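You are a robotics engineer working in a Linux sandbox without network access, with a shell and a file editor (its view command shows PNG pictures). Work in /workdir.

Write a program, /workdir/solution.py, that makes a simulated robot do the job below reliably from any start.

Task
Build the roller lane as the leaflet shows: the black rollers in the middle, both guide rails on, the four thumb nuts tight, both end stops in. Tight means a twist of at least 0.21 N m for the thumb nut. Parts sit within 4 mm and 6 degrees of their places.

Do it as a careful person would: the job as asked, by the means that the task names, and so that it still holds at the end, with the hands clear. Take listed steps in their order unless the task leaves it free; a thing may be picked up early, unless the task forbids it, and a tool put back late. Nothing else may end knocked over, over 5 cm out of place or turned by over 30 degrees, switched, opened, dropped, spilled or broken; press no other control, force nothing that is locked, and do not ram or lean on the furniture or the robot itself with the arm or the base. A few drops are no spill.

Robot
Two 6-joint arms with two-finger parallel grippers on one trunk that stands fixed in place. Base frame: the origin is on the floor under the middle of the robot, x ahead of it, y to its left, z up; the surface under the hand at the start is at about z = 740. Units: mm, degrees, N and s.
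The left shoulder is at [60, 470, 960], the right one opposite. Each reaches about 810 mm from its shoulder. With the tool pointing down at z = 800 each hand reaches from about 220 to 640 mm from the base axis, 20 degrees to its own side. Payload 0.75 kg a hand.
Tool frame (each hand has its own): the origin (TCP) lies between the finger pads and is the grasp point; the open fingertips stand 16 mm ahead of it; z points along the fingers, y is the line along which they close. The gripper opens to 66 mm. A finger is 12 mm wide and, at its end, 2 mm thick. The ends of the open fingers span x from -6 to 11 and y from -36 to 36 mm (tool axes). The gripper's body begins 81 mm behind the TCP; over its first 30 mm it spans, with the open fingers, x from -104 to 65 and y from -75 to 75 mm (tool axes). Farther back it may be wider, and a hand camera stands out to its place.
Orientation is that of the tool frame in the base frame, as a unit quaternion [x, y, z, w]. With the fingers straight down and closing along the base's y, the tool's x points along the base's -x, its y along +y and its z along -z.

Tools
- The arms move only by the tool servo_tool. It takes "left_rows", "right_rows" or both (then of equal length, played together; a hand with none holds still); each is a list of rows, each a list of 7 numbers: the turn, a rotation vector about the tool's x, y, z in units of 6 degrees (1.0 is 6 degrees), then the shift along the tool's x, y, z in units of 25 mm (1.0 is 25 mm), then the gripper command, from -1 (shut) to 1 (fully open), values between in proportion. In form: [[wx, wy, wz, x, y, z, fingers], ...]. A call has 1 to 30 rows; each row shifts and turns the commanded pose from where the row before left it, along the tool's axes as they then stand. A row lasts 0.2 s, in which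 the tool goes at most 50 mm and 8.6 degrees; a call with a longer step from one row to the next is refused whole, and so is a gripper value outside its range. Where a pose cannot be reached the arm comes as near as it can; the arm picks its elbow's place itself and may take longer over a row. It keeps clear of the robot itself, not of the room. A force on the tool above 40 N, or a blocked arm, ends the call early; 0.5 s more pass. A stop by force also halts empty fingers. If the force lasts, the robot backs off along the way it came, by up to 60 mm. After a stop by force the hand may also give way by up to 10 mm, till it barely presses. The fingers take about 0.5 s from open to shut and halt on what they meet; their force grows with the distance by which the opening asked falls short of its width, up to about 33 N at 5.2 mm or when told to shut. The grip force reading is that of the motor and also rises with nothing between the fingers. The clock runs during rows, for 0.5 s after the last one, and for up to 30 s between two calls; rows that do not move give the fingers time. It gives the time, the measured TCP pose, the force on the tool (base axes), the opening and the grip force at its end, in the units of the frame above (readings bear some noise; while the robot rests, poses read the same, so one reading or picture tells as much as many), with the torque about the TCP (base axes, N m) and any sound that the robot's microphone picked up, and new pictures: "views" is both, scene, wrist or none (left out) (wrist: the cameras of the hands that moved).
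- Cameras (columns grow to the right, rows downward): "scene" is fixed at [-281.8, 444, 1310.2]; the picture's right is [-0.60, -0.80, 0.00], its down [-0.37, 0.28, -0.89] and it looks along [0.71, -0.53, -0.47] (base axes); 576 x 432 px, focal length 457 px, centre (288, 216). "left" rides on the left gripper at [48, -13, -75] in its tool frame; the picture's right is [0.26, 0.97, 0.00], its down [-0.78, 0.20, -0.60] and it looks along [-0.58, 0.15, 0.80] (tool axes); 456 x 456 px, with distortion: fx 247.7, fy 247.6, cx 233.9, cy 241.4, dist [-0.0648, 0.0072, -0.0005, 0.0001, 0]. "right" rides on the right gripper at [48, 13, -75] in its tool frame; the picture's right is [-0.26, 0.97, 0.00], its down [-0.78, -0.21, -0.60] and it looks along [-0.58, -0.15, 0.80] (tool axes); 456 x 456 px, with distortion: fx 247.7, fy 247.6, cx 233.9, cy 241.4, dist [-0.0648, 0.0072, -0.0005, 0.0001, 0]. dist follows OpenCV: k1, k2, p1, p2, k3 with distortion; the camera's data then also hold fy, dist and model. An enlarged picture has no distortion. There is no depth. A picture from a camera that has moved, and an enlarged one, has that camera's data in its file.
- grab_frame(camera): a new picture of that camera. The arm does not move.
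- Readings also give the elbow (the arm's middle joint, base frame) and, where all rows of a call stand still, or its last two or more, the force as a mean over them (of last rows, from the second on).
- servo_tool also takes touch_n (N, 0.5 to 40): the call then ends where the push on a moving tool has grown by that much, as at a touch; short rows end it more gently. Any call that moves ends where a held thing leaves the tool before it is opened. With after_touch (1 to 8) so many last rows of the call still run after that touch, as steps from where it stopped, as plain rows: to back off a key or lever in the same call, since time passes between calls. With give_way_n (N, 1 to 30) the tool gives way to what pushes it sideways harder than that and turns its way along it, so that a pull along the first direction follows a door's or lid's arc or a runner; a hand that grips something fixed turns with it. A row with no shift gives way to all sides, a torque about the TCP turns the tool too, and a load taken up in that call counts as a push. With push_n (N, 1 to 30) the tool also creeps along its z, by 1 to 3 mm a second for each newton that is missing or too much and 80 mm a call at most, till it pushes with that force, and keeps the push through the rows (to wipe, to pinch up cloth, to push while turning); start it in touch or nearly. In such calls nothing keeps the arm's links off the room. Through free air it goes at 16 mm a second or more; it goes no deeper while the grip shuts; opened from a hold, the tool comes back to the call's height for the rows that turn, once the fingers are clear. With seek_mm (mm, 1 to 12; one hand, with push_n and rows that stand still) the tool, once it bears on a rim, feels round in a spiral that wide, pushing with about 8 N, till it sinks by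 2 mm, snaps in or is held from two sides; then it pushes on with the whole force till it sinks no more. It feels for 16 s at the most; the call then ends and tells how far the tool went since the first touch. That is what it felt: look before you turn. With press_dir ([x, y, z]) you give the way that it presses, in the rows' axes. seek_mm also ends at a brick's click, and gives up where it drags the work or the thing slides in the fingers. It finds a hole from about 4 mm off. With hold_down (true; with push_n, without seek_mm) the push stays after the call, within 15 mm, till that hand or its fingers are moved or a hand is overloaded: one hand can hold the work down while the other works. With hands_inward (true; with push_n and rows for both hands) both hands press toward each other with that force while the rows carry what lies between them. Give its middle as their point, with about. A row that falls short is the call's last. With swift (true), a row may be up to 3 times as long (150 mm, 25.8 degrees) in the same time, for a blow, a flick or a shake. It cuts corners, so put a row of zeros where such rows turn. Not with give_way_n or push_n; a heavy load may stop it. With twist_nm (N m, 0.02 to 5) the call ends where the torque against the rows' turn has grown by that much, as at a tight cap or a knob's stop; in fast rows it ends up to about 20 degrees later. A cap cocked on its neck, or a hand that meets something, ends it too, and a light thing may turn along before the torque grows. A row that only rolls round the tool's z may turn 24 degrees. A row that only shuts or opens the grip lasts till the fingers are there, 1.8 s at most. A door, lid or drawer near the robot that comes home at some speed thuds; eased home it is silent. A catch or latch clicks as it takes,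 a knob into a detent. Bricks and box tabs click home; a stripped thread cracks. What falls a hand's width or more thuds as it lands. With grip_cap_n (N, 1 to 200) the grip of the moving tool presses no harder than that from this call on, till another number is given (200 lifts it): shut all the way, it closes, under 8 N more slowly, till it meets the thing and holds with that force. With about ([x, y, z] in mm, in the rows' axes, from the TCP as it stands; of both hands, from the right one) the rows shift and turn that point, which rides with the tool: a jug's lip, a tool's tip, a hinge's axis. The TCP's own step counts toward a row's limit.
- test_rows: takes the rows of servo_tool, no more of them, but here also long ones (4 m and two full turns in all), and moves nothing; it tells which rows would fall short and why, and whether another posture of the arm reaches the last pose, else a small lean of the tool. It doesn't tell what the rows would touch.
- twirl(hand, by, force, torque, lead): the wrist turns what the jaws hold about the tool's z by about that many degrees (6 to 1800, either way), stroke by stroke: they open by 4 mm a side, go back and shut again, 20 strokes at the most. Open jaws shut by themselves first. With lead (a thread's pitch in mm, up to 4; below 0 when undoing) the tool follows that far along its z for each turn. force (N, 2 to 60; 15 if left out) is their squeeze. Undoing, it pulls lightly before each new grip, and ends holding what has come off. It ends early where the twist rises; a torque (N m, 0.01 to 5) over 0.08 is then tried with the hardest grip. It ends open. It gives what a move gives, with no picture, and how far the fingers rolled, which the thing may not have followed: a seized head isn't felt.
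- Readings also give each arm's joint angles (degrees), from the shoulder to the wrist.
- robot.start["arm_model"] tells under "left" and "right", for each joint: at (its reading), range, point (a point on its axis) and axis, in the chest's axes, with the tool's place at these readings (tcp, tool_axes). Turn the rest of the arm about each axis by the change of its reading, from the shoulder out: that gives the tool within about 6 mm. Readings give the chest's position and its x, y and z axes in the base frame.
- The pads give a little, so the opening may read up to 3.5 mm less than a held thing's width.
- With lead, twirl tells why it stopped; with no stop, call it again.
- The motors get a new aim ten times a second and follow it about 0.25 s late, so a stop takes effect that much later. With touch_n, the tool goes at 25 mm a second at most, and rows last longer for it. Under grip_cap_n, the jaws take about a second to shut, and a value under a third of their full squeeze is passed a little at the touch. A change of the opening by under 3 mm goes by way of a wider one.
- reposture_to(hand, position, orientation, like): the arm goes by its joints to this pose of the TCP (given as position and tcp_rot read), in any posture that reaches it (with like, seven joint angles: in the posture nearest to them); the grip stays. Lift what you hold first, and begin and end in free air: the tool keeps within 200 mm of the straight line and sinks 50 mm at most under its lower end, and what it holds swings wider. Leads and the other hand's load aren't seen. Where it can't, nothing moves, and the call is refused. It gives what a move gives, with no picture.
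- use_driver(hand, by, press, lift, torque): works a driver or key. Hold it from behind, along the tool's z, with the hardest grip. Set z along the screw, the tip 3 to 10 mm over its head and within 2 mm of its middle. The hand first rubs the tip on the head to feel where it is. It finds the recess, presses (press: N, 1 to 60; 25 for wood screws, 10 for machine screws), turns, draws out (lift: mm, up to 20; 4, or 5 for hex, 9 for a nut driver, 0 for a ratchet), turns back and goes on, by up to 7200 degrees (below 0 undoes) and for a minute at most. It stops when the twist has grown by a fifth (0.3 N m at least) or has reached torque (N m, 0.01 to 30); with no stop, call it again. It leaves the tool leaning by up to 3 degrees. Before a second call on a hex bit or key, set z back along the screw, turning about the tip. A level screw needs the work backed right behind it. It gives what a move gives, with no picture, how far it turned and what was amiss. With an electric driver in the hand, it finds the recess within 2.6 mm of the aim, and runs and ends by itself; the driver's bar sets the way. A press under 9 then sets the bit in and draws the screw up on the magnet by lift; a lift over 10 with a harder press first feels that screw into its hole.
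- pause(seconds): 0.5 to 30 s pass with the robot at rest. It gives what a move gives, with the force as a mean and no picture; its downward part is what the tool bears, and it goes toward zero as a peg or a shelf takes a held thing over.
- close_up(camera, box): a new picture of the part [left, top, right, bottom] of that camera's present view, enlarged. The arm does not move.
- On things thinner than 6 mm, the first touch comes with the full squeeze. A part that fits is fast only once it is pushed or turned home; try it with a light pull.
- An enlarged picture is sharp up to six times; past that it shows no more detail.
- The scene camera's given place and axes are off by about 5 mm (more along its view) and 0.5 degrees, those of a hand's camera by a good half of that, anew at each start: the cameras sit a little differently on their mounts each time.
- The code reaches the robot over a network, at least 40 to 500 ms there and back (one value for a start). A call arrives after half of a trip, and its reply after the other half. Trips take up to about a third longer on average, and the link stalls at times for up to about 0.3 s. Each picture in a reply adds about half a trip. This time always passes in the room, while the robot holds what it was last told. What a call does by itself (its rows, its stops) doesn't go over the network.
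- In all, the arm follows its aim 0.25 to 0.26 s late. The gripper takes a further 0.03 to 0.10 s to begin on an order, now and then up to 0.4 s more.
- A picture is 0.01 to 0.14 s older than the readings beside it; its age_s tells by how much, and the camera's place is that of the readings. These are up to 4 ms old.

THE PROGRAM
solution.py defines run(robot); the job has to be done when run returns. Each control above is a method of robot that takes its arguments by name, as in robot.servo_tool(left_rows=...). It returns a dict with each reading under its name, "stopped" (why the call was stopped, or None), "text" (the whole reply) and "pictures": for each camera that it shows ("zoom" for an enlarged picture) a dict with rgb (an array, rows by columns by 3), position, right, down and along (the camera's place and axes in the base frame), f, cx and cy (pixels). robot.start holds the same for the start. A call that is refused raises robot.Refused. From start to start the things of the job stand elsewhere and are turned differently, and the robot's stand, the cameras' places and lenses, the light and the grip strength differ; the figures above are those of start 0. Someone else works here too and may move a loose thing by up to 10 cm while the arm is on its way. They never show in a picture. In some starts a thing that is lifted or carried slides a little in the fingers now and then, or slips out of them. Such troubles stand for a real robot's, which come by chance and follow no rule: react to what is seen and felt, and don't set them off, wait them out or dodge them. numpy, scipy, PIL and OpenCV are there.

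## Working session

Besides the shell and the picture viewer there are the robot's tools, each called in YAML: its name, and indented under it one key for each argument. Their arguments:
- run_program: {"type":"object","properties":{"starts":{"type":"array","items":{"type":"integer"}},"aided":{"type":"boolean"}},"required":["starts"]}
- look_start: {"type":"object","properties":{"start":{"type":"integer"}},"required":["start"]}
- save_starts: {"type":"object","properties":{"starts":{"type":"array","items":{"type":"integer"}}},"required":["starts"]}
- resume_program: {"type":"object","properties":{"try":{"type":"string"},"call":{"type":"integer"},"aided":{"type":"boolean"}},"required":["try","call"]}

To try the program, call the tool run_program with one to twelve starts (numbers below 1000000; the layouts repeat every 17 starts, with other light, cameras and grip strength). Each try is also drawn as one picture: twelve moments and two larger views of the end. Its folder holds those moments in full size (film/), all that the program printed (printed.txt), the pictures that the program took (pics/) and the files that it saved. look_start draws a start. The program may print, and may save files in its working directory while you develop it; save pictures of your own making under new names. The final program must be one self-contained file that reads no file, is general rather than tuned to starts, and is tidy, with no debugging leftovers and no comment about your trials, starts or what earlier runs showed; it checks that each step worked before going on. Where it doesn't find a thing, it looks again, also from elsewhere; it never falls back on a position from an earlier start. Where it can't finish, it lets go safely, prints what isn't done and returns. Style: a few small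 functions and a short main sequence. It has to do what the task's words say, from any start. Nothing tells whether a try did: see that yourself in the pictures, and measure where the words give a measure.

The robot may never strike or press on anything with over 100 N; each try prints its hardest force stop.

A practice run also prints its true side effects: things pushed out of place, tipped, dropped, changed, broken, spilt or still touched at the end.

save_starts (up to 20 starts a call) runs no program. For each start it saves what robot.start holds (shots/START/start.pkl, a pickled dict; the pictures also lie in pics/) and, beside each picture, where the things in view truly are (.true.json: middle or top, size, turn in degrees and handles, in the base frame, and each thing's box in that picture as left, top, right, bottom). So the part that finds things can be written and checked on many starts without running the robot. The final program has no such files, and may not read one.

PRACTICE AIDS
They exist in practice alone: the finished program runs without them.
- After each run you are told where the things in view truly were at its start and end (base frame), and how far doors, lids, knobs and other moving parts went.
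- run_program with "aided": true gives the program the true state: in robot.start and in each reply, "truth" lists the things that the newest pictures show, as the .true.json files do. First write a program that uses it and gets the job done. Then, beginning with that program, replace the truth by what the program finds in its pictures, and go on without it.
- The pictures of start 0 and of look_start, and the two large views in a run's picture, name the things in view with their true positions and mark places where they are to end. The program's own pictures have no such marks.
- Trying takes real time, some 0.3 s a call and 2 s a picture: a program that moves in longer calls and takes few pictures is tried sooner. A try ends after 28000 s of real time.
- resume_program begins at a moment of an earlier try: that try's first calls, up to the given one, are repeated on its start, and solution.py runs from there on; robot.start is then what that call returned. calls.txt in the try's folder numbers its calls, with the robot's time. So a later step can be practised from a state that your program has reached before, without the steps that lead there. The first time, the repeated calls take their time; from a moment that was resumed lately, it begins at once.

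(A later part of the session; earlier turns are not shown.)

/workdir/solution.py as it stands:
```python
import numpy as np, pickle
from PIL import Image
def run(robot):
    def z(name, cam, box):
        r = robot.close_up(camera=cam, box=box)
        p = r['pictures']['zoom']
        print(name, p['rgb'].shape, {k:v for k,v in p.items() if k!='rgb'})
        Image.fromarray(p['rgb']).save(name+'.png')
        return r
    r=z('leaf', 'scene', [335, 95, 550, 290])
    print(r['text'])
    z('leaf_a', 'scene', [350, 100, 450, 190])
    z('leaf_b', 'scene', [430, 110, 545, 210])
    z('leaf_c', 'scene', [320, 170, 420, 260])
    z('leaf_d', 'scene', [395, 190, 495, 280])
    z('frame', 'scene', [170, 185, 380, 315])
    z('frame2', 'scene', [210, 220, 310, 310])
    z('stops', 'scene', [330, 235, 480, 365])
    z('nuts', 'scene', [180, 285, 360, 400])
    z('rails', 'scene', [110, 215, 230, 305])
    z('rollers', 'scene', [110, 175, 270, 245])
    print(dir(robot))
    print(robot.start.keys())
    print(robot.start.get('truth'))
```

run_program:
  starts: [6]
  aided: true

```text
start 6: the program ran to its end; ended at 7 s after 11 calls; force stops 0; side effects: none; picture: runs/003_start6/film.png
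truly, at the start (base frame, mm): short steel roller middle [328.0, 385.0, 771.0], turned -180.0 degrees; short rubber roller middle [484.0, 385.0, 771.0], turned -180.0 degrees; short rubber roller middle [562.0, 385.0, 771.0], turned -180.0 degrees; short steel roller middle [406.0, 385.0, 771.0], turned -180.0 degrees; guide rail middle [284.0, 92.0, 758.0], turned 97.0 degrees; guide rail middle [350.0, 75.0, 758.0], turned -91.0 degrees; end stop middle [502.0, -290.0, 786.0], turned 0.0 degrees; end stop middle [558.0, -290.0, 786.0], turned 0.0 degrees; thumb nut middle [296.0, -297.0, 750.0], turned 84.0 degrees; thumb nut middle [321.0, -148.0, 749.0], turned 40.0 degrees; thumb nut middle [273.0, -223.0, 749.0], turned 177.0 degrees; thumb nut middle [379.0, -387.0, 749.0], turned -133.0 degrees
truly, at the end (base frame, mm): short steel roller middle [328.0, 385.0, 771.0], turned -180.0 degrees; short rubber roller middle [484.0, 385.0, 771.0], turned -180.0 degrees; short rubber roller middle [562.0, 385.0, 771.0], turned -180.0 degrees; short steel roller middle [406.0, 385.0, 771.0], turned -180.0 degrees; guide rail middle [284.0, 92.0, 758.0], turned 97.0 degrees; guide rail middle [350.0, 75.0, 758.0], turned -91.0 degrees; end stop middle [502.0, -290.0, 786.0], turned 0.0 degrees; end stop middle [558.0, -290.0, 786.0], turned 0.0 degrees; thumb nut middle [296.0, -297.0, 750.0], turned 84.0 degrees; thumb nut middle [321.0, -148.0, 749.0], turned 40.0 degrees; thumb nut middle [273.0, -223.0, 749.0], turned 177.0 degrees; thumb nut middle [379.0, -387.0, 749.0], turned -133.0 degrees
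, '__eq__', '__firstlineno__', '__format__', '__ge__', '__getattr__', '__getattribute__', '__getstate__', '__gt__', '__hash__', '__init__', '__init_subclass__', '__le__', '__lt__', '__module__', '__ne__', '__new__', '__reduce__', '__reduce_ex__', '__repr__', '__setattr__', '__sizeof__', '__static_attributes__', '__str__', '__subclasshook__', '__weakref__', '_answer', '_n', 'start']
dict_keys(['stopped', 'text', 't', 'left_position', 'left_tcp_rot', 'left_wrist_force', 'left_ft_torque', 'left_opening', 'left_finger_force', 'left_joint angles', 'left_elbow', 'right_position', 'right_tcp_rot', 'right_wrist_force', 'right_ft_torque', 'right_opening', 'right_finger_force', 'right_joint angles', 'right_elbow', 'chest position', 'chest axes', 'truth', 'pictures', 'arm_model'])
[{'name': 'short steel roller', 'centre': [328.0, 385.0, 771.0], 'size': [49.0, 49.0, 182.0], 'yaw': -180.0, 'tilt': 90, 'foot_top_z': [746.0, 795.0]}, {'name': 'short rubber roller', 'centre': [484.0, 385.0, 771.0], 'size': [49.0, 49.0, 182.0], 'yaw': -180.0, 'tilt': 90, 'foot_top_z': [746.0, 795.0]}, {'name': 'short rubber roller', 'centre': [562.0, 385.0, 771.0], 'size': [49.0, 49.0, 182.0], 'yaw': -180.0, 'tilt': 90, 'foot_top_z': [746.0, 795.0]}, {'name': 'short steel roller', 'centre': [406.0, 385.0, 771.0], 'size': [49.0, 49.0, 182.0], 'yaw': -180.0, 'tilt': 90, 'foot_top_z': [746.0, 795.0]}, {'name': 'guide rail', 'centre': [284.0, 92.0, 758.0], 'size': [330.0, 24.0, 36.0], 'yaw': 97.0, 'tilt': 0, 'foot_top_z': [740.0, 776.0]}, {'name': 'guide rail', 'centre': [350.0, 75.0, 758.0], 'size': [330.0, 24.0, 36.0], 'yaw': -91.0, 'tilt': 0, 'foot_top_z': [740.0, 776.0]}, {'name': 'end stop', 'centre': [502.0, -290.0, 786.0], 'size': [4.0, 178.0, 83.0], 'yaw': 0.0, 'tilt': 0, 'foot_top_z': [745.0, 828.0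]}, {'name': 'end stop', 'centre': [558.0, -290.0, 786.0], 'size': [4.0, 178.0, 83.0], 'yaw': 0.0, 'tilt': 0, 'foot_top_z': [745.0, 828.0]}, {'name': 'thumb nut', 'centre': [296.0, -297.0, 750.0], 'size': [28.0, 28.0, 19.0], 'yaw': 84.0, 'tilt': 3, 'foot_top_z': [740.0, 760.0]}, {'name': 'thumb nut', 'centre': [321.0, -148.0, 749.0], 'size': [28.0, 28.0, 19.0], 'yaw': 40.0, 'tilt': 0, 'foot_top_z': [740.0, 759.0]}, {'name': 'thumb nut', 'centre': [273.0, -223.0, 749.0], 'size': [28.0, 28.0, 19.0], 'yaw': 177.0, 'tilt': 0, 'foot_top_z': [740.0, 759.0]}, {'name': 'thumb nut', 'centre': [379.0, -387.0, 749.0], 'size': [28.0, 28.0, 19.0], 'yaw': -133.0, 'tilt': 0, 'foot_top_z': [740.0, 759.0]}]
```

```bash
cd /workdir && ls -R runs/003_start6; head -c 2500 runs/003_start6/printed.txt; cat runs/003_start6/calls.txt
```

```text
runs/003_start6:
calls.txt
film
film.png
frame.png
frame2.png
leaf.png
leaf_a.png
leaf_b.png
leaf_c.png
leaf_d.png
nuts.png
pics
printed.txt
rails.png
rollers.png
solution.py
stops.png

runs/003_start6/film:
00_0s.png
01_0s.png
02_0s.png
03_5s.png
04_5s.png
05_5s.png
06_5s.png
07_5s.png
08_5s.png
09_7s.png
10_7s.png
11_7s.png

runs/003_start6/pics:
000_left.json
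000_left.png
000_right.json
000_right.png
000_scene.json
000_scene.png
001_zoom.json
001_zoom.png
002_zoom.json
002_zoom.png
003_zoom.json
003_zoom.png
004_zoom.json
004_zoom.png
005_zoom.json
005_zoom.png
006_zoom.json
006_zoom.png
007_zoom.json
007_zoom.png
008_zoom.json
008_zoom.png
009_zoom.json
009_zoom.png
011_zoom.json
011_zoom.png
012_zoom.json
012_zoom.png
leaf (432, 576, 3) {'position': array([  88.9, -839.4, 1078.4]), 'right': array([ 0.8903, -0.4554,  0.    ]), 'down': array([-0.1148, -0.2245, -0.9677]), 'along': array([ 0.4407,  0.8615, -0.2521]), 'f': 1209.6, 'cx': -54.3, 'cy': 268.1, 'age_s': 0.016}
2.22 times; it has an f, cx and cy of its own
leaf_a (432, 576, 3) {'position': array([  88.9, -839.4, 1078.4]), 'right': array([ 0.8903, -0.4554,  0.    ]), 'down': array([-0.1148, -0.2245, -0.9677]), 'along': array([ 0.4407,  0.8615, -0.2521]), 'f': 2620.7, 'cx': -249.6, 'cy': 556.8, 'age_s': 0.014}
leaf_b (432, 576, 3) {'position': array([  88.9, -839.4, 1078.4]), 'right': array([ 0.8903, -0.4554,  0.    ]), 'down': array([-0.1148, -0.2245, -0.9677]), 'along': array([ 0.4407,  0.8615, -0.2521]), 'f': 2358.7, 'cx': -573.8, 'cy': 457.9, 'age_s': 0.046}
leaf_c (432, 576, 3) {'position': array([  88.9, -839.4, 1078.4]), 'right': array([ 0.8903, -0.4554,  0.    ]), 'down': array([-0.1148, -0.2245, -0.9677]), 'along': array([ 0.4407,  0.8615, -0.2521]), 'f': 2620.7, 'cx': -105.6, 'cy': 220.8, 'age_s': 0.031}
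leaf_d (432, 576, 3) {'position': array([  88.9, -839.4, 1078.4]), 'right': array([ 0.8903, -0.4554,  0.    ]), 'down': array([-0.1148, -0.2245, -0.9677]), 'along': array([ 0.4407,  0.8615, -0.2521]), 'f': 2620.7, 'cx': -465.6, 'cy': 124.8, 'age_s': 0.016}
frame (432, 576, 3) {'position': array([  88.9, -839.4, 1078.4]), 'right': array([ 0.8903, -0.4554,  0.    ]), 'down': array([-0.1148, -0.2245, -0.9677]), 'along': array([ 0.4407,  0.8615, -0.2521]), 'f': 1497.6, 'cx': 323.7, 'cy': 122.7, 'age_s': 0.027}
frame2 (432, 576, 3) {'position': array([  88.9, -839.4, 1078.4]), 'right': array([ 0.8903, -0.4554,  0.    ]), 'down': array([-0.1148, -0.2245, -0.9677]), 'along': array([ 0.4407,  0.8615, -0.2521]), 'f': 2620.7, 'cx': 422.4, 'cy': -19.2, 'age_s': 0.036}
stops (432, 576, 3) {'position': array([  88.9, -839.4, 1078.4]), 'right': array([ 0.8903, -0.4554,  0.    ]), 'down': array([-0.1148, -0.2245, -0.9677]), 'along': array([ 0.4407,  0.8615, -0.2521]), 'f': 1814.4, 'cx': -100.8, 'cy': -63.1, 'age_s': 0.027}
nuts (432, 576, 3) {'position': array([  88.9, -839.4, 1078.4]), 'right': array([ 0.8903, -0.4554,  0.    ]), 'down': array([-0.1148, -0.2245, -0.9677]), 'along': array([ 0.4407,  0.8615, -0.2521]), 'f': 1747.2, 'cx': 345.6, 'cy': -188.8, 'age_s': 0.045}
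rails (432, 576, 3) {'position': array([  88.9, -839.4, 1078.4]), 'right': array([ 0.8903, -0.4554,  0.    ]), 'down': array([-0.1148, -0.2245, -0.9671 0.2 s close_up
2 0.8 s close_up
3 1.4 s close_up
4 2.0 s close_up
5 2.6 s close_up
6 3.3 s close_up
7 3.9 s close_up
8 4.6 s close_up
9 5.2 s close_up
10 5.8 s close_up
11 6.5 s close_up
```

View /workdir/runs/003_start6/film.png

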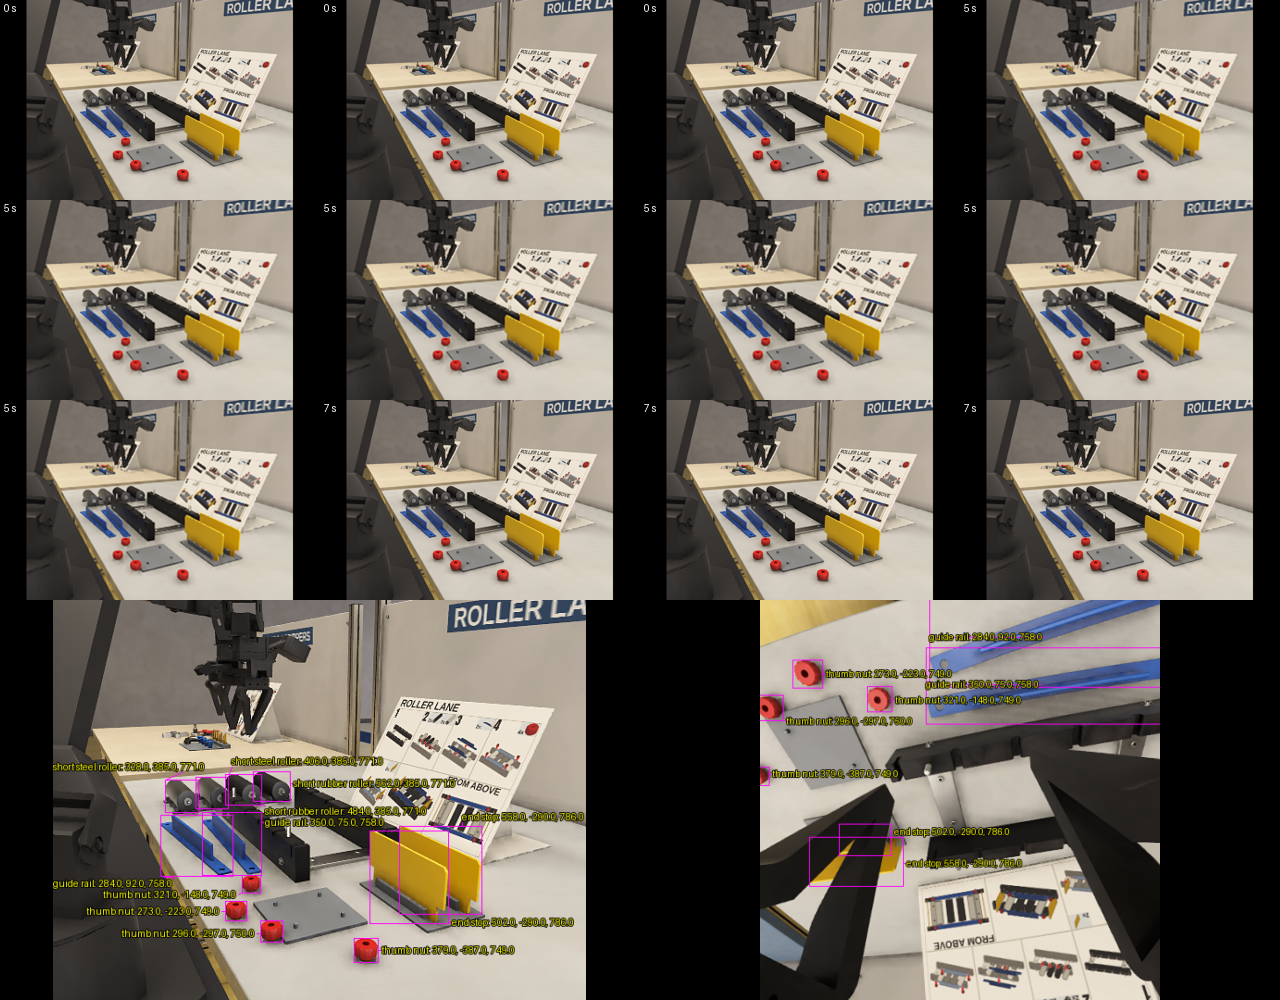

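```bash
cd /workdir && cat > mont.py <<'EOF'
import sys
from PIL import Image, ImageDraw
def mont(out, files, cols=2, scale=1.0, label=True):
    ims=[Image.open(f).convert('RGB') for f in files]
    if scale!=1: ims=[i.resize((int(i.width*scale),int(i.height*scale)),Image.LANCZOS) for i in ims]
    w=max(i.width for i in ims); h=max(i.height for i in ims)
    rows=(len(ims)+cols-1)//cols
    W=Image.new('RGB',(w*cols,h*rows))
    for j,im in enumerate(ims):
        if label: ImageDraw.Draw(im).text((3,3),files[j].split('/')[-1],fill=(255,0,255))
        W.paste(im,((j%cols)*w,(j//cols)*h))
    W.save(out)
if __name__=='__main__':
    mont(sys.argv[1], sys.argv[4:], int(sys.argv[2]), float(sys.argv[3]))
EOF
R=runs/003_start6; python3 mont.py pics/a.png 2 1.2 $R/leaf_a.png $R/leaf_b.png $R/leaf_c.png $R/leaf_d.png; python3 mont.py pics/b.png 3 1 $R/frame.png $R/frame2.png $R/stops.png $R/nuts.png $R/rails.png $R/rollers.png
```

```text
(no output)
```

View /workdir/pics/a.png

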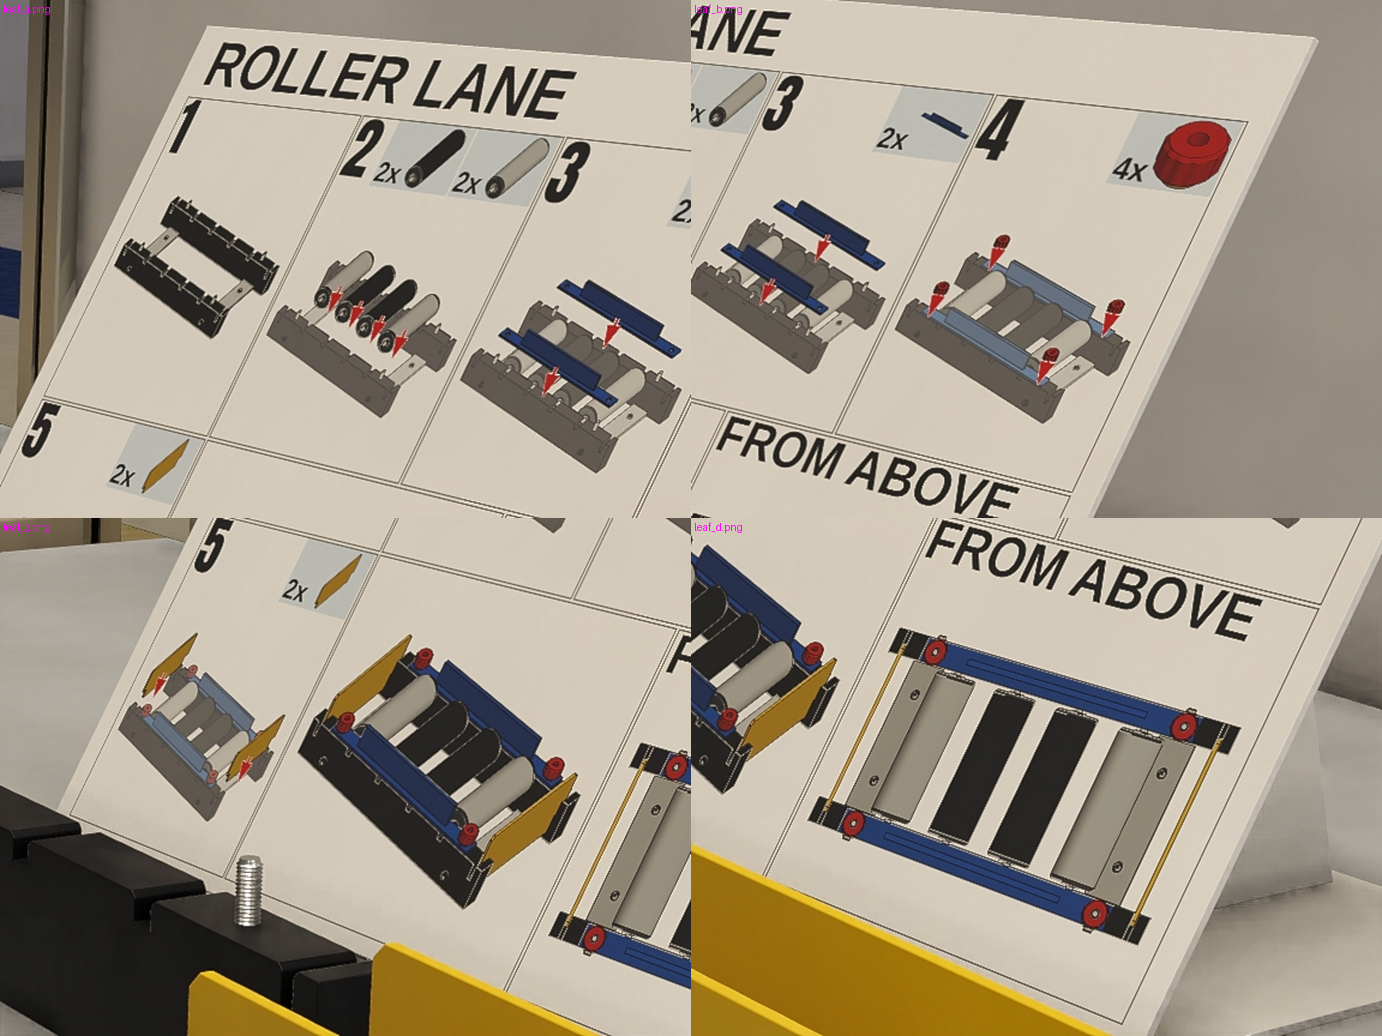

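View /workdir/pics/b.png

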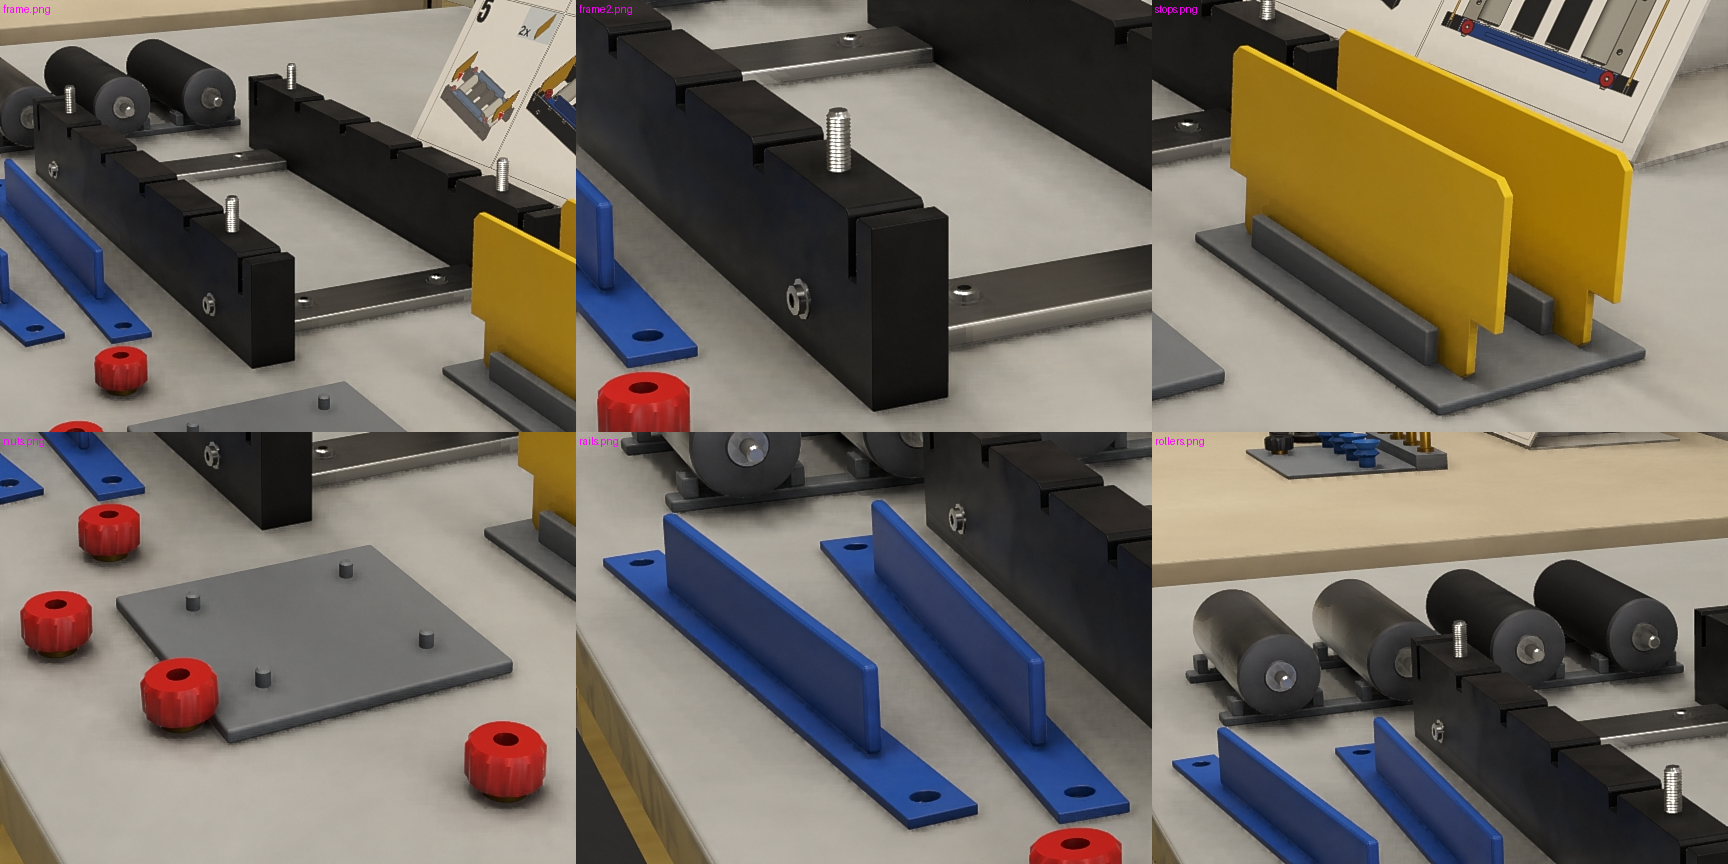

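```bash
cd /workdir && python3 -c "
import json,pickle
for i in range(17):
    s=pickle.load(open(f'shots/{i}/start.pkl','rb'))
    m=s['arm_model']
    print(i, s['chest position'], m['left']['point'][:2], m['right']['point'][1], [ (c,s['pictures'][c]['f'],s['pictures'][c]['cx'],s['pictures'][c]['cy']) for c in ('scene','left','right')], s['pictures']['left']['dist'])
"
```

```text
0 [-0.1, -0.1, 960.0] [[60.0, 470.0, -48.0], [60.0, 470.0, 0.0]] [60.0, -470.0, 0.0] [('scene', 457.1, 288.0, 216.0), ('left', 247.7, 233.9, 241.4), ('right', 247.7, 233.9, 241.4)] [-0.0648  0.0072 -0.0005  0.0001  0.    ]
1 [0.2, 0.1, 959.9] [[60.0, 470.0, -48.0], [60.0, 470.0, 0.0]] [60.0, -470.0, 0.0] [('scene', 588.1, 288.0, 216.0), ('left', 247.7, 233.9, 241.4), ('right', 247.7, 233.9, 241.4)] [-0.0648  0.0072 -0.0005  0.0001  0.    ]
2 [0.0, 0.2, 959.9] [[60.0, 470.0, -48.0], [60.0, 470.0, 0.0]] [60.0, -470.0, 0.0] [('scene', 486.7, 288.0, 216.0), ('left', 247.7, 233.9, 241.4), ('right', 247.7, 233.9, 241.4)] [-0.0648  0.0072 -0.0005  0.0001  0.    ]
3 [0.0, 0.0, 960.1] [[60.0, 470.0, -48.0], [60.0, 470.0, 0.0]] [60.0, -470.0, 0.0] [('scene', 544.6, 288.0, 216.0), ('left', 247.7, 233.9, 241.4), ('right', 247.7, 233.9, 241.4)] [-0.0648  0.0072 -0.0005  0.0001  0.    ]
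4 [-0.0, 0.1, 960.1] [[60.0, 470.0, -48.0], [60.0, 470.0, 0.0]] [60.0, -470.0, 0.0] [('scene', 557.3, 288.0, 216.0), ('left', 247.7, 233.9, 241.4), ('right', 247.7, 233.9, 241.4)] [-0.0648  0.0072 -0.0005  0.0001  0.    ]
5 [0.0, -0.2, 960.1] [[60.0, 470.0, -48.0], [60.0, 470.0, 0.0]] [60.0, -470.0, 0.0] [('scene', 593.5, 288.0, 216.0), ('left', 247.7, 233.9, 241.4), ('right', 247.7, 233.9, 241.4)] [-0.0648  0.0072 -0.0005  0.0001  0.    ]
6 [-0.0, 0.0, 959.9] [[60.0, 470.0, -48.0], [60.0, 470.0, 0.0]] [60.0, -470.0, 0.0] [('scene', 546.0, 288.0, 216.0), ('left', 247.7, 233.9, 241.4), ('right', 247.7, 233.9, 241.4)] [-0.0648  0.0072 -0.0005  0.0001  0.    ]
7 [-0.0, 0.2, 960.0] [[60.0, 470.0, -48.0], [60.0, 470.0, 0.0]] [60.0, -470.0, 0.0] [('scene', 593.5, 288.0, 216.0), ('left', 247.7, 233.9, 241.4), ('right', 247.7, 233.9, 241.4)] [-0.0648  0.0072 -0.0005  0.0001  0.    ]
8 [-0.1, -0.1, 960.2] [[60.0, 470.0, -48.0], [60.0, 470.0, 0.0]] [60.0, -470.0, 0.0] [('scene', 506.3, 288.0, 216.0), ('left', 247.7, 233.9, 241.4), ('right', 247.7, 233.9, 241.4)] [-0.0648  0.0072 -0.0005  0.0001  0.    ]
9 [0.2, 0.2, 959.9] [[60.0, 470.0, -48.0], [60.0, 470.0, 0.0]] [60.0, -470.0, 0.0] [('scene', 506.8, 288.0, 216.0), ('left', 247.7, 233.9, 241.4), ('right', 247.7, 233.9, 241.4)] [-0.0648  0.0072 -0.0005  0.0001  0.    ]
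10 [0.1, -0.1, 959.9] [[60.0, 470.0, -48.0], [60.0, 470.0, 0.0]] [60.0, -470.0, 0.0] [('scene', 593.5, 288.0, 216.0), ('left', 247.7, 233.9, 241.4), ('right', 247.7, 233.9, 241.4)] [-0.0648  0.0072 -0.0005  0.0001  0.    ]
11 [0.1, -0.1, 960.0] [[60.0, 470.0, -48.1], [60.0, 470.0, 0.0]] [60.0, -470.0, 0.0] [('scene', 489.1, 288.0, 216.0), ('left', 247.7, 233.9, 241.4), ('right', 247.7, 233.9, 241.4)] [-0.0648  0.0072 -0.0005  0.0001  0.    ]
12 [0.1, -0.1, 960.1] [[60.0, 470.0, -48.0], [60.0, 470.0, 0.0]] [60.0, -470.0, 0.0] [('scene', 495.0, 288.0, 216.0), ('left', 247.7, 233.9, 241.4), ('right', 247.7, 233.9, 241.4)] [-0.0648  0.0072 -0.0005  0.0001  0.    ]
13 [0.0, -0.0, 960.0] [[60.0, 470.0, -48.0], [60.0, 470.0, 0.0]] [60.0, -470.0, 0.0] [('scene', 541.3, 288.0, 216.0), ('left', 247.7, 233.9, 241.4), ('right', 247.7, 233.9, 241.4)] [-0.0648  0.0072 -0.0005  0.0001  0.    ]
14 [0.1, -0.2, 960.1] [[60.0, 470.0, -48.1], [60.0, 470.0, 0.0]] [60.0, -470.0, 0.0] [('scene', 593.5, 288.0, 216.0), ('left', 247.7, 233.9, 241.4), ('right', 247.7, 233.9, 241.4)] [-0.0648  0.0072 -0.0005  0.0001  0.    ]
15 [-0.1, 0.0, 960.1] [[60.0, 470.0, -48.1], [60.0, 470.0, 0.0]] [60.0, -470.0, 0.0] [('scene', 593.5, 288.0, 216.0), ('left', 247.7, 233.9, 241.4), ('right', 247.7, 233.9, 241.4)] [-0.0648  0.0072 -0.0005  0.0001  0.    ]
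16 [0.1, 0.1, 960.1] [[60.0, 470.0, -48.0], [60.0, 470.0, 0.0]] [60.0, -470.0, 0.0] [('scene', 593.5, 288.0, 216.0), ('left', 247.7, 233.9, 241.4), ('right', 247.7, 233.9, 241.4)] [-0.0648  0.0072 -0.0005  0.0001  0.    ]
```

```bash
cd /workdir && cat > tri.py <<'EOF'
import numpy as np, json
def ray(c,u,v):
    d=np.array(c['along'])+np.array(c['right'])*(u-c['cx'])/c['f']+np.array(c['down'])*(v-c['cy'])/c['f']
    return np.array(c['position']),d/np.linalg.norm(d)
def atz(c,u,v,z):
    o,d=ray(c,u,v); return o+d*(z-o[2])/d[2]
if __name__=='__main__':
    c=json.load(open('runs/003_start6/pics/006_zoom.json'))
    print(c)
    for n,u,v,z in [('near bar bottom corner',254,368,740),('near bottom corner2',294,361,740)]:
        print(n,atz(c,u,v,z))
    for z in (795,800,805):
      for n,u,v in [('top corner',252,262),('top c2',293,257),('stud NR',232,231),('stud NL',70,112),('stud FL',291,88),('stud FR',502,190)]:
        print(z,n,atz(c,u,v,z))
EOF
python3 tri.py
```

```text
{'position': [88.9, -839.4, 1078.4], 'right': [0.8903, -0.4554, 0.0], 'down': [-0.1148, -0.2245, -0.9677], 'along': [0.4407, 0.8615, -0.2521], 'f': 1497.6, 'cx': 323.7, 'cy': 122.7, 'age_s': 0.027}
near bar bottom corner [ 402.45673917 -142.23266778  740.        ]
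near bottom corner2 [ 426.21254224 -143.7289437   740.        ]
795 top corner [ 409.81444175 -124.98259168  795.        ]
795 top c2 [ 433.57798842 -127.97102223  795.        ]
795 stud NR [421.4022843  -71.11031714 795.        ]
795 stud NL [424.9070901  247.39554271 795.        ]
795 stud FL [611.97586897 242.29395589 795.        ]
795 stud FR [608.11004618 -75.07558763 795.        ]
800 top corner [ 404.15257792 -137.58699197  800.        ]
800 top c2 [ 427.49686654 -140.52269791  800.        ]
800 stud NR [415.53597723 -84.66518098 800.        ]
800 stud NL [418.97894807 228.22130943 800.        ]
800 stud FL [602.74728977 223.20972943 800.        ]
800 stud FR [598.94967134 -88.56049258 800.        ]
805 top corner [ 398.49071409 -150.19139226  805.        ]
805 top c2 [ 421.41574465 -153.0743736   805.        ]
805 stud NR [409.66967017 -98.22004483 805.        ]
805 stud NL [413.05080605 209.04707614 805.        ]
805 stud FL [593.51871057 204.12550297 805.        ]
805 stud FR [ 589.78929649 -102.04539753  805.        ]
```

```bash
cd /workdir && mkdir -p dev && cat > dev/base0.py <<'EOF'
import numpy as np, pickle, time, os
from scipy.spatial.transform import Rotation as Rot
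np.set_printoptions(precision=2, suppress=True, linewidth=160)
LOG=[]
def pose(r,h):
    return Rot.from_quat(r[h+'_tcp_rot']).as_matrix(), np.array(r[h+'_position'],float)
def rows_between(R0,p0,R1,p1,g,step=35,turn=7,n=None):
    w=Rot.from_matrix(R0.T@R1).as_rotvec()
    n=n or int(max(1,np.ceil(np.linalg.norm(p1-p0)/step),np.ceil(np.degrees(np.linalg.norm(w))/turn)))
    rows=[]
    for i in range(n):
        R=R0@Rot.from_rotvec(w*i/n).as_matrix()
        rows.append([*(np.degrees(w)/n/6),*(R.T@(p1-p0)/n/25),g])
    return [[float(x) for x in r] for r in rows]
def down(yaw=0,lean=(0,0)):
    R=Rot.from_euler('z',yaw,degrees=True).as_matrix()@np.diag([-1.,1,-1])
    return Rot.from_rotvec(np.radians([lean[1],-lean[0],0])).as_matrix()@R
def keep(name,r):
    LOG.append((name,r)); return r
def dump():
    pickle.dump(LOG,open('log.pkl','wb'))
EOF
cat dev/base0.py > solution.py; cat >> solution.py <<'EOF'
def run(robot):
    print(os.getcwd())
    r=robot.start
    cmd={h:pose(r,h) for h in ('left','right')}
    def go(h,R,p,g=1,views=None,**kw):
        p=np.array(p,float)
        rows=rows_between(*cmd[h],R,p,g)
        while rows:
            k=dict(kw)
            if len(rows)<=30 and views: k['views']=views
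            r=robot.servo_tool(**{h+'_rows':rows[:30]},**k); rows=rows[30:]
        cmd[h]=(R,p)
        Rm,pm=pose(r,h)
        print('go',h,p,'err',pm-p,np.degrees(Rot.from_matrix(Rm@R.T).as_rotvec()),r['stopped'],r[h+'_wrist_force'],r[h+'_joint angles'],r['t'])
        return keep('go',r)
    r=go('left',down(0),[400,250,950])
    print(r['text'])
    for i in range(3): go('left',down(0),[400,250,950])
    for i in range(4): go('left',down(0),[400+2*i+2,250,950])
    for i in range(4): go('left',down(0),[408,250,950+2*i+2])
    go('right',down(0),[350,-350,980])
    t=robot.test_rows(left_rows=rows_between(*cmd['left'],down(0),np.array([700,150,830.]),1,n=10)); print(t['text'], t.keys())
    t=robot.test_rows(left_rows=rows_between(*cmd['left'],down(0),np.array([590,200,830.]),1,n=10)); print(t['text'])
    def snap(h):
        keep('pic',robot.grab_frame(camera=h))
    for yaw,lean,p in [(0,(0,0),[380,100,930]),(0,(-20,0),[480,100,930]),(-90,(0,0),[480,200,900]),(-90,(0,0),[420,200,880]),(-45,(0,0),[420,150,880]),(0,(0,0),[380,200,860])]:
        go('left',down(yaw,lean),p); snap('left')
    go('left',down(0),[350,350,980])
    for yaw,lean,p in [(0,(0,0),[380,-100,930]),(90,(0,0),[480,-180,900]),(90,(0,0),[420,-180,880]),(45,(0,0),[420,-150,880]),(0,(0,0),[380,-130,860])]:
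        go('right',down(yaw,lean),p); snap('right')
    dump()
EOF
```

```text
(no output)
```

run_program:
  starts: [7]

```text
start 7: the program ran to its end; ended at 44 s after 38 calls; force stops 0; side effects: none; picture: runs/004_start7/film.png
truly, at the start (base frame, mm): short steel roller middle [328.0, 335.0, 771.0], turned -180.0 degrees; short rubber roller middle [484.0, 335.0, 771.0], turned -180.0 degrees; short rubber roller middle [562.0, 335.0, 771.0], turned -180.0 degrees; short steel roller middle [406.0, 335.0, 771.0], turned -180.0 degrees; guide rail middle [282.0, 40.0, 758.0], turned -87.0 degrees; guide rail middle [336.0, -3.0, 758.0], turned -92.0 degrees; end stop middle [502.0, -340.0, 786.0], turned 0.0 degrees; end stop middle [558.0, -340.0, 786.0], turned 0.0 degrees; thumb nut middle [348.0, -497.0, 749.0], turned -81.0 degrees; thumb nut middle [273.0, -188.0, 749.0], turned 113.0 degrees; thumb nut middle [273.0, -367.0, 749.0], turned -3.0 degrees; thumb nut middle [270.0, -285.0, 749.0], turned -51.0 degrees
truly, at the end (base frame, mm): short steel roller middle [328.0, 335.0, 771.0], turned -180.0 degrees; short rubber roller middle [484.0, 335.0, 771.0], turned -180.0 degrees; short rubber roller middle [562.0, 335.0, 771.0], turned -180.0 degrees; short steel roller middle [406.0, 335.0, 771.0], turned -180.0 degrees; guide rail middle [282.0, 40.0, 758.0], turned -87.0 degrees; guide rail middle [336.0, -3.0, 758.0], turned -92.0 degrees; end stop middle [502.0, -340.0, 786.0], turned 0.0 degrees; end stop middle [558.0, -340.0, 786.0], turned 0.0 degrees; thumb nut middle [348.0, -497.0, 749.0], turned -81.0 degrees; thumb nut middle [273.0, -188.0, 749.0], turned 113.0 degrees; thumb nut middle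 [273.0, -367.0, 749.0], turned -3.0 degrees; thumb nut middle [270.0, -285.0, 749.0], turned -51.0 degrees; leaflet middle [784.0, -132.0, 873.0], turned -69.0 degrees
, 12.5, 0.0, 94.5, 0.3, 72.9, 32.3] 9.5
go left [408. 250. 954.] err [-1.9 -0.3 -0.3] [-0.23  0.11  0.11] None [-6.6, 4.5, -2.8] [32.3, 12.5, 0.0, 94.2, 0.3, 73.3, 32.3] 10.5
go left [408. 250. 956.] err [-1.4 -0.3 -0.4] [-0.23  0.23  0.11] None [-6.7, 3.2, -3.0] [32.3, 12.5, 0.0, 93.9, 0.3, 73.7, 32.3] 11.4
go left [408. 250. 958.] err [-1.4 -0.6 -1.2] [-0.11  0.34  0.11] None [-6.5, 3.6, -2.0] [32.3, 12.5, 0.0, 93.6, 0.3, 74.0, 32.3] 12.4
go right [ 350. -350.  980.] err [ 0.7  1.6 -3.4] [0.   1.03 0.11] None [6.8, 2.7, 2.5] [22.4, -5.3, 0.0, 112.3, 0.5, 73.9, 22.1] 14.7
left hand would fall short: row 7, 8, 9, 10 (row 7: the arm is stretched; short by 34.0 mm and 0.0 degrees; no clear posture reaches the last pose from here) dict_keys(['stopped', 'text', 'left hand would fall short', 'pictures'])
every row is in reach
go left [380. 100. 930.] err [0.  2.1 3.2] [-0.23  0.    0.11] None [-7.3, 8.6, -2.1] [48.9, 28.1, 0.0, 74.2, 0.2, 77.6, 48.9] 16.9
go left [480. 100. 930.] err [-24.9   0.1 -10.2] [ 0.79 -3.2  -0.14] None [3.4, -3.3, -0.2] [39.5, 62.7, 0.0, 14.4, 11.1, 116.0, 43.1] 18.8
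go left [480. 200. 900.] err [-23.   -1.  -12.6] [ 0.49 -3.08 -0.  ] None [8.5, -6.5, -0.2] [35.2, 28.1, 0.0, 83.4, -2.4, 66.4, -53.9] 22.9
go left [420. 200. 880.] err [-19.3   0.7 -14. ] [ 0.41 -3.16  0.08] None [7.8, -5.7, -1.4] [39.4, 21.9, 0.0, 98.2, -2.8, 57.7, -49.1] 24.3
go left [420. 150. 880.] err [-19.7   2.8  -2.8] [-0.4  -4.55 -0.33] None [-6.6, 7.1, -0.1] [44.3, 25.3, 0.0, 90.3, -3.3, 60.9, 0.4] 26.8
go left [380. 200. 860.] err [-19.1  -0.9 -16.2] [ 0.57 -3.55 -0.34] None [5.9, -5.4, -2.2] [43.4, 19.6, 0.0, 107.2, -3.7, 51.1, 45.2] 29.2
go left [350. 350. 980.] err [-24.9  -2.7 -14.1] [-0.34 -4.36  0.  ] None [6.5, -3.8, 0.2] [25.9, -12.1, 0.0, 121.8, -1.7, 66.3, 26.4] 31.5
go right [ 380. -100.  930.] err [ 0.7 -2.9  3.3] [ 0.46 -0.11  0.  ] None [-6.1, -8.1, -2.1] [48.7, 27.9, 0.0, 74.5, 0.3, 77.2, 48.6] 33.9
go right [ 480. -180.  900.] err [-1.9 -0.2  4. ] [ 0.41 -0.08 -0.32] None [-8.3, -6.2, -0.6] [34.6, 33.9, 0.0, 70.0, 0.2, 75.9, -55.2] 37.5
go right [ 420. -180.  880.] err [ 2.1 -1.5 -9.3] [-0.49  1.13 -0.32] None [8.4, 6.1, -1.1] [38.4, 28.3, 0.0, 86.4, 0.3, 66.5, -51.5] 39.0
go right [ 420. -150.  880.] err [ 1.1 -2.4  4.3] [ 0.51 -0.04  0.18] None [-7.6, -6.3, -0.7] [41.2, 29.6, 0.0, 81.5, 0.4, 68.7, -4.2] 41.4
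go right [ 380. -130.  860.] err [ 1.2 -0.8 -2.5] [-0.23  0.46  0.23] None [6.0, 5.3, 0.2] [46.5, 29.7, 0.0, 86.8, 0.2, 64.0, 46.2] 43.8
```

```bash
cd /workdir; head -c 2600 runs/004_start7/printed.txt; ls runs/004_start7/pics | grep png | tr '\n' ' '; python3 mont.py pics/a.png 4 0.95 $(ls runs/004_start7/pics/*.png | grep -v 000_)
```

```text
/workdir/runs/004_start7
go left [400. 250. 950.] err [-0.5 -2.   7.1] [-0.46 -0.46  0.11] None [1.4, -1.0, 3.0] [33.1, 11.1, 0.0, 95.6, 0.2, 72.7, 33.0] 2.1
t: 2.1
left_position: [399.5, 248.0, 957.1]
left_tcp_rot: [-0.001, 1.0, -0.004, 0.004]
left_wrist_force: [1.4, -1.0, 3.0]
left_ft_torque: [0.18, 0.13, -0.02]
left_opening: 66.1
left_finger_force: 0.1
left_joint angles: [33.1, 11.1, 0.0, 95.6, 0.2, 72.7, 33.0]
left_elbow: [156.3, 408.0, 1246.4]
right_position: [342.4, -87.0, 984.0]
right_tcp_rot: [0.0, 1.0, -0.005, -0.003]
right_wrist_force: [0.4, 0.2, 0.4]
right_ft_torque: [-0.03, 0.06, -0.02]
right_opening: 65.9
right_finger_force: 0.0
right_joint angles: [53.6, 24.6, 0.0, 70.0, 0.0, 86.1, 53.5]
right_elbow: [166.1, -327.3, 1204.8]
left joints allow a turn about the tool's z of: [200.0, -140.0]
chest position: [-0.0, 0.2, 960.0]
chest axes: [[1.0, 0.0, 0.0], [0.0, 1.0, 0.0], [0.0, 0.0, 1.0]]
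go left [400. 250. 950.] err [ 0.  -2.1  6.3] [-0.46 -0.46  0.11] None [1.4, -1.1, 3.7] [33.0, 11.2, 0.0, 95.6, 0.3, 72.6, 33.0] 3.0
go left [400. 250. 950.] err [ 0. -2.  6.] [-0.46 -0.46  0.11] None [0.1, -0.9, 2.5] [33.0, 11.2, 0.0, 95.7, 0.3, 72.6, 33.0] 3.9
go left [400. 250. 950.] err [-0.3 -1.6  5.8] [-0.46 -0.46  0.11] None [0.8, -0.2, 2.0] [33.0, 11.2, 0.0, 95.7, 0.3, 72.6, 33.0] 4.8
go left [402. 250. 950.] err [-1.6 -0.2  4.1] [-0.46 -0.11  0.11] None [-3.2, 1.7, 0.9] [32.8, 11.5, 0.0, 95.7, 0.3, 72.6, 32.8] 5.8
go left [404. 250. 950.] err [-2.4 -0.2  1.3] [-0.23  0.11  0.11] None [-7.7, 3.9, -2.2] [32.7, 11.9, 0.0, 95.5, 0.3, 72.6, 32.6] 6.7
go left [406. 250. 950.] err [-2.3 -0.1  1.5] [-0.34  0.    0.11] None [-8.6, 4.7, -0.6] [32.5, 12.2, 0.0, 95.2, 0.3, 72.6, 32.5] 7.6
go left [408. 250. 950.] err [-2.3 -0.2  1.8] [-0.34  0.    0.11] None [-8.0, 4.5, -1.1] [32.4, 12.4, 0.0, 94.8, 0.3, 72.6, 32.4] 8.6
go left [408. 250. 952.] err [-1.8 -0.4  0.8] [-0.34  0.    0.11] None [-7.1, 4.0, -2.1] [32.4, 12.5, 0.0, 94.5, 0.3, 72.9, 32.3] 9.5
go left [408. 250. 954.] err [-1.9 -0.3 -0.3] [-0.23  0.11  0.11] None [-6.6, 4.5, -2.8] [32.3, 12.5, 0.0, 94.2, 0.3, 73.3, 32.3] 10.5
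go left [408. 250. 956.] err [-1.4 -0.3 -0.4] [-0.23  0.23  0.11] None [-6.7, 3.2, -3.0] [32.3, 12.5, 0.0, 93.9, 0.3, 73.7, 32.3] 11.4
go left [408. 250. 958.] err [-1.4 -0.6 -1.2] [-0.11  0.34  0.11] None [-6.5, 3.6, -2.0] [32.3, 12.5, 0.0, 93.6, 0.3, 74.0, 32.3] 12.4
go right [ 350. -350.  980.] err [ 0.7  1.6 -3.4] [0.   1.03 0.11] None [6.8, 2.7, 2.5] [22.4, -5.3, 0.0, 112.3, 0.5, 73.9, 22.1] 14.7
left hand would fall short: row 7, 8, 9, 10 (row 7: the arm is stretched; short by 3000_left.png 000_right.png 000_scene.png 020_left.png 022_left.png 025_left.png 027_left.png 029_left.png 032_left.png 035_right.png 038_right.png 040_right.png 042_right.png 045_right.png 
```

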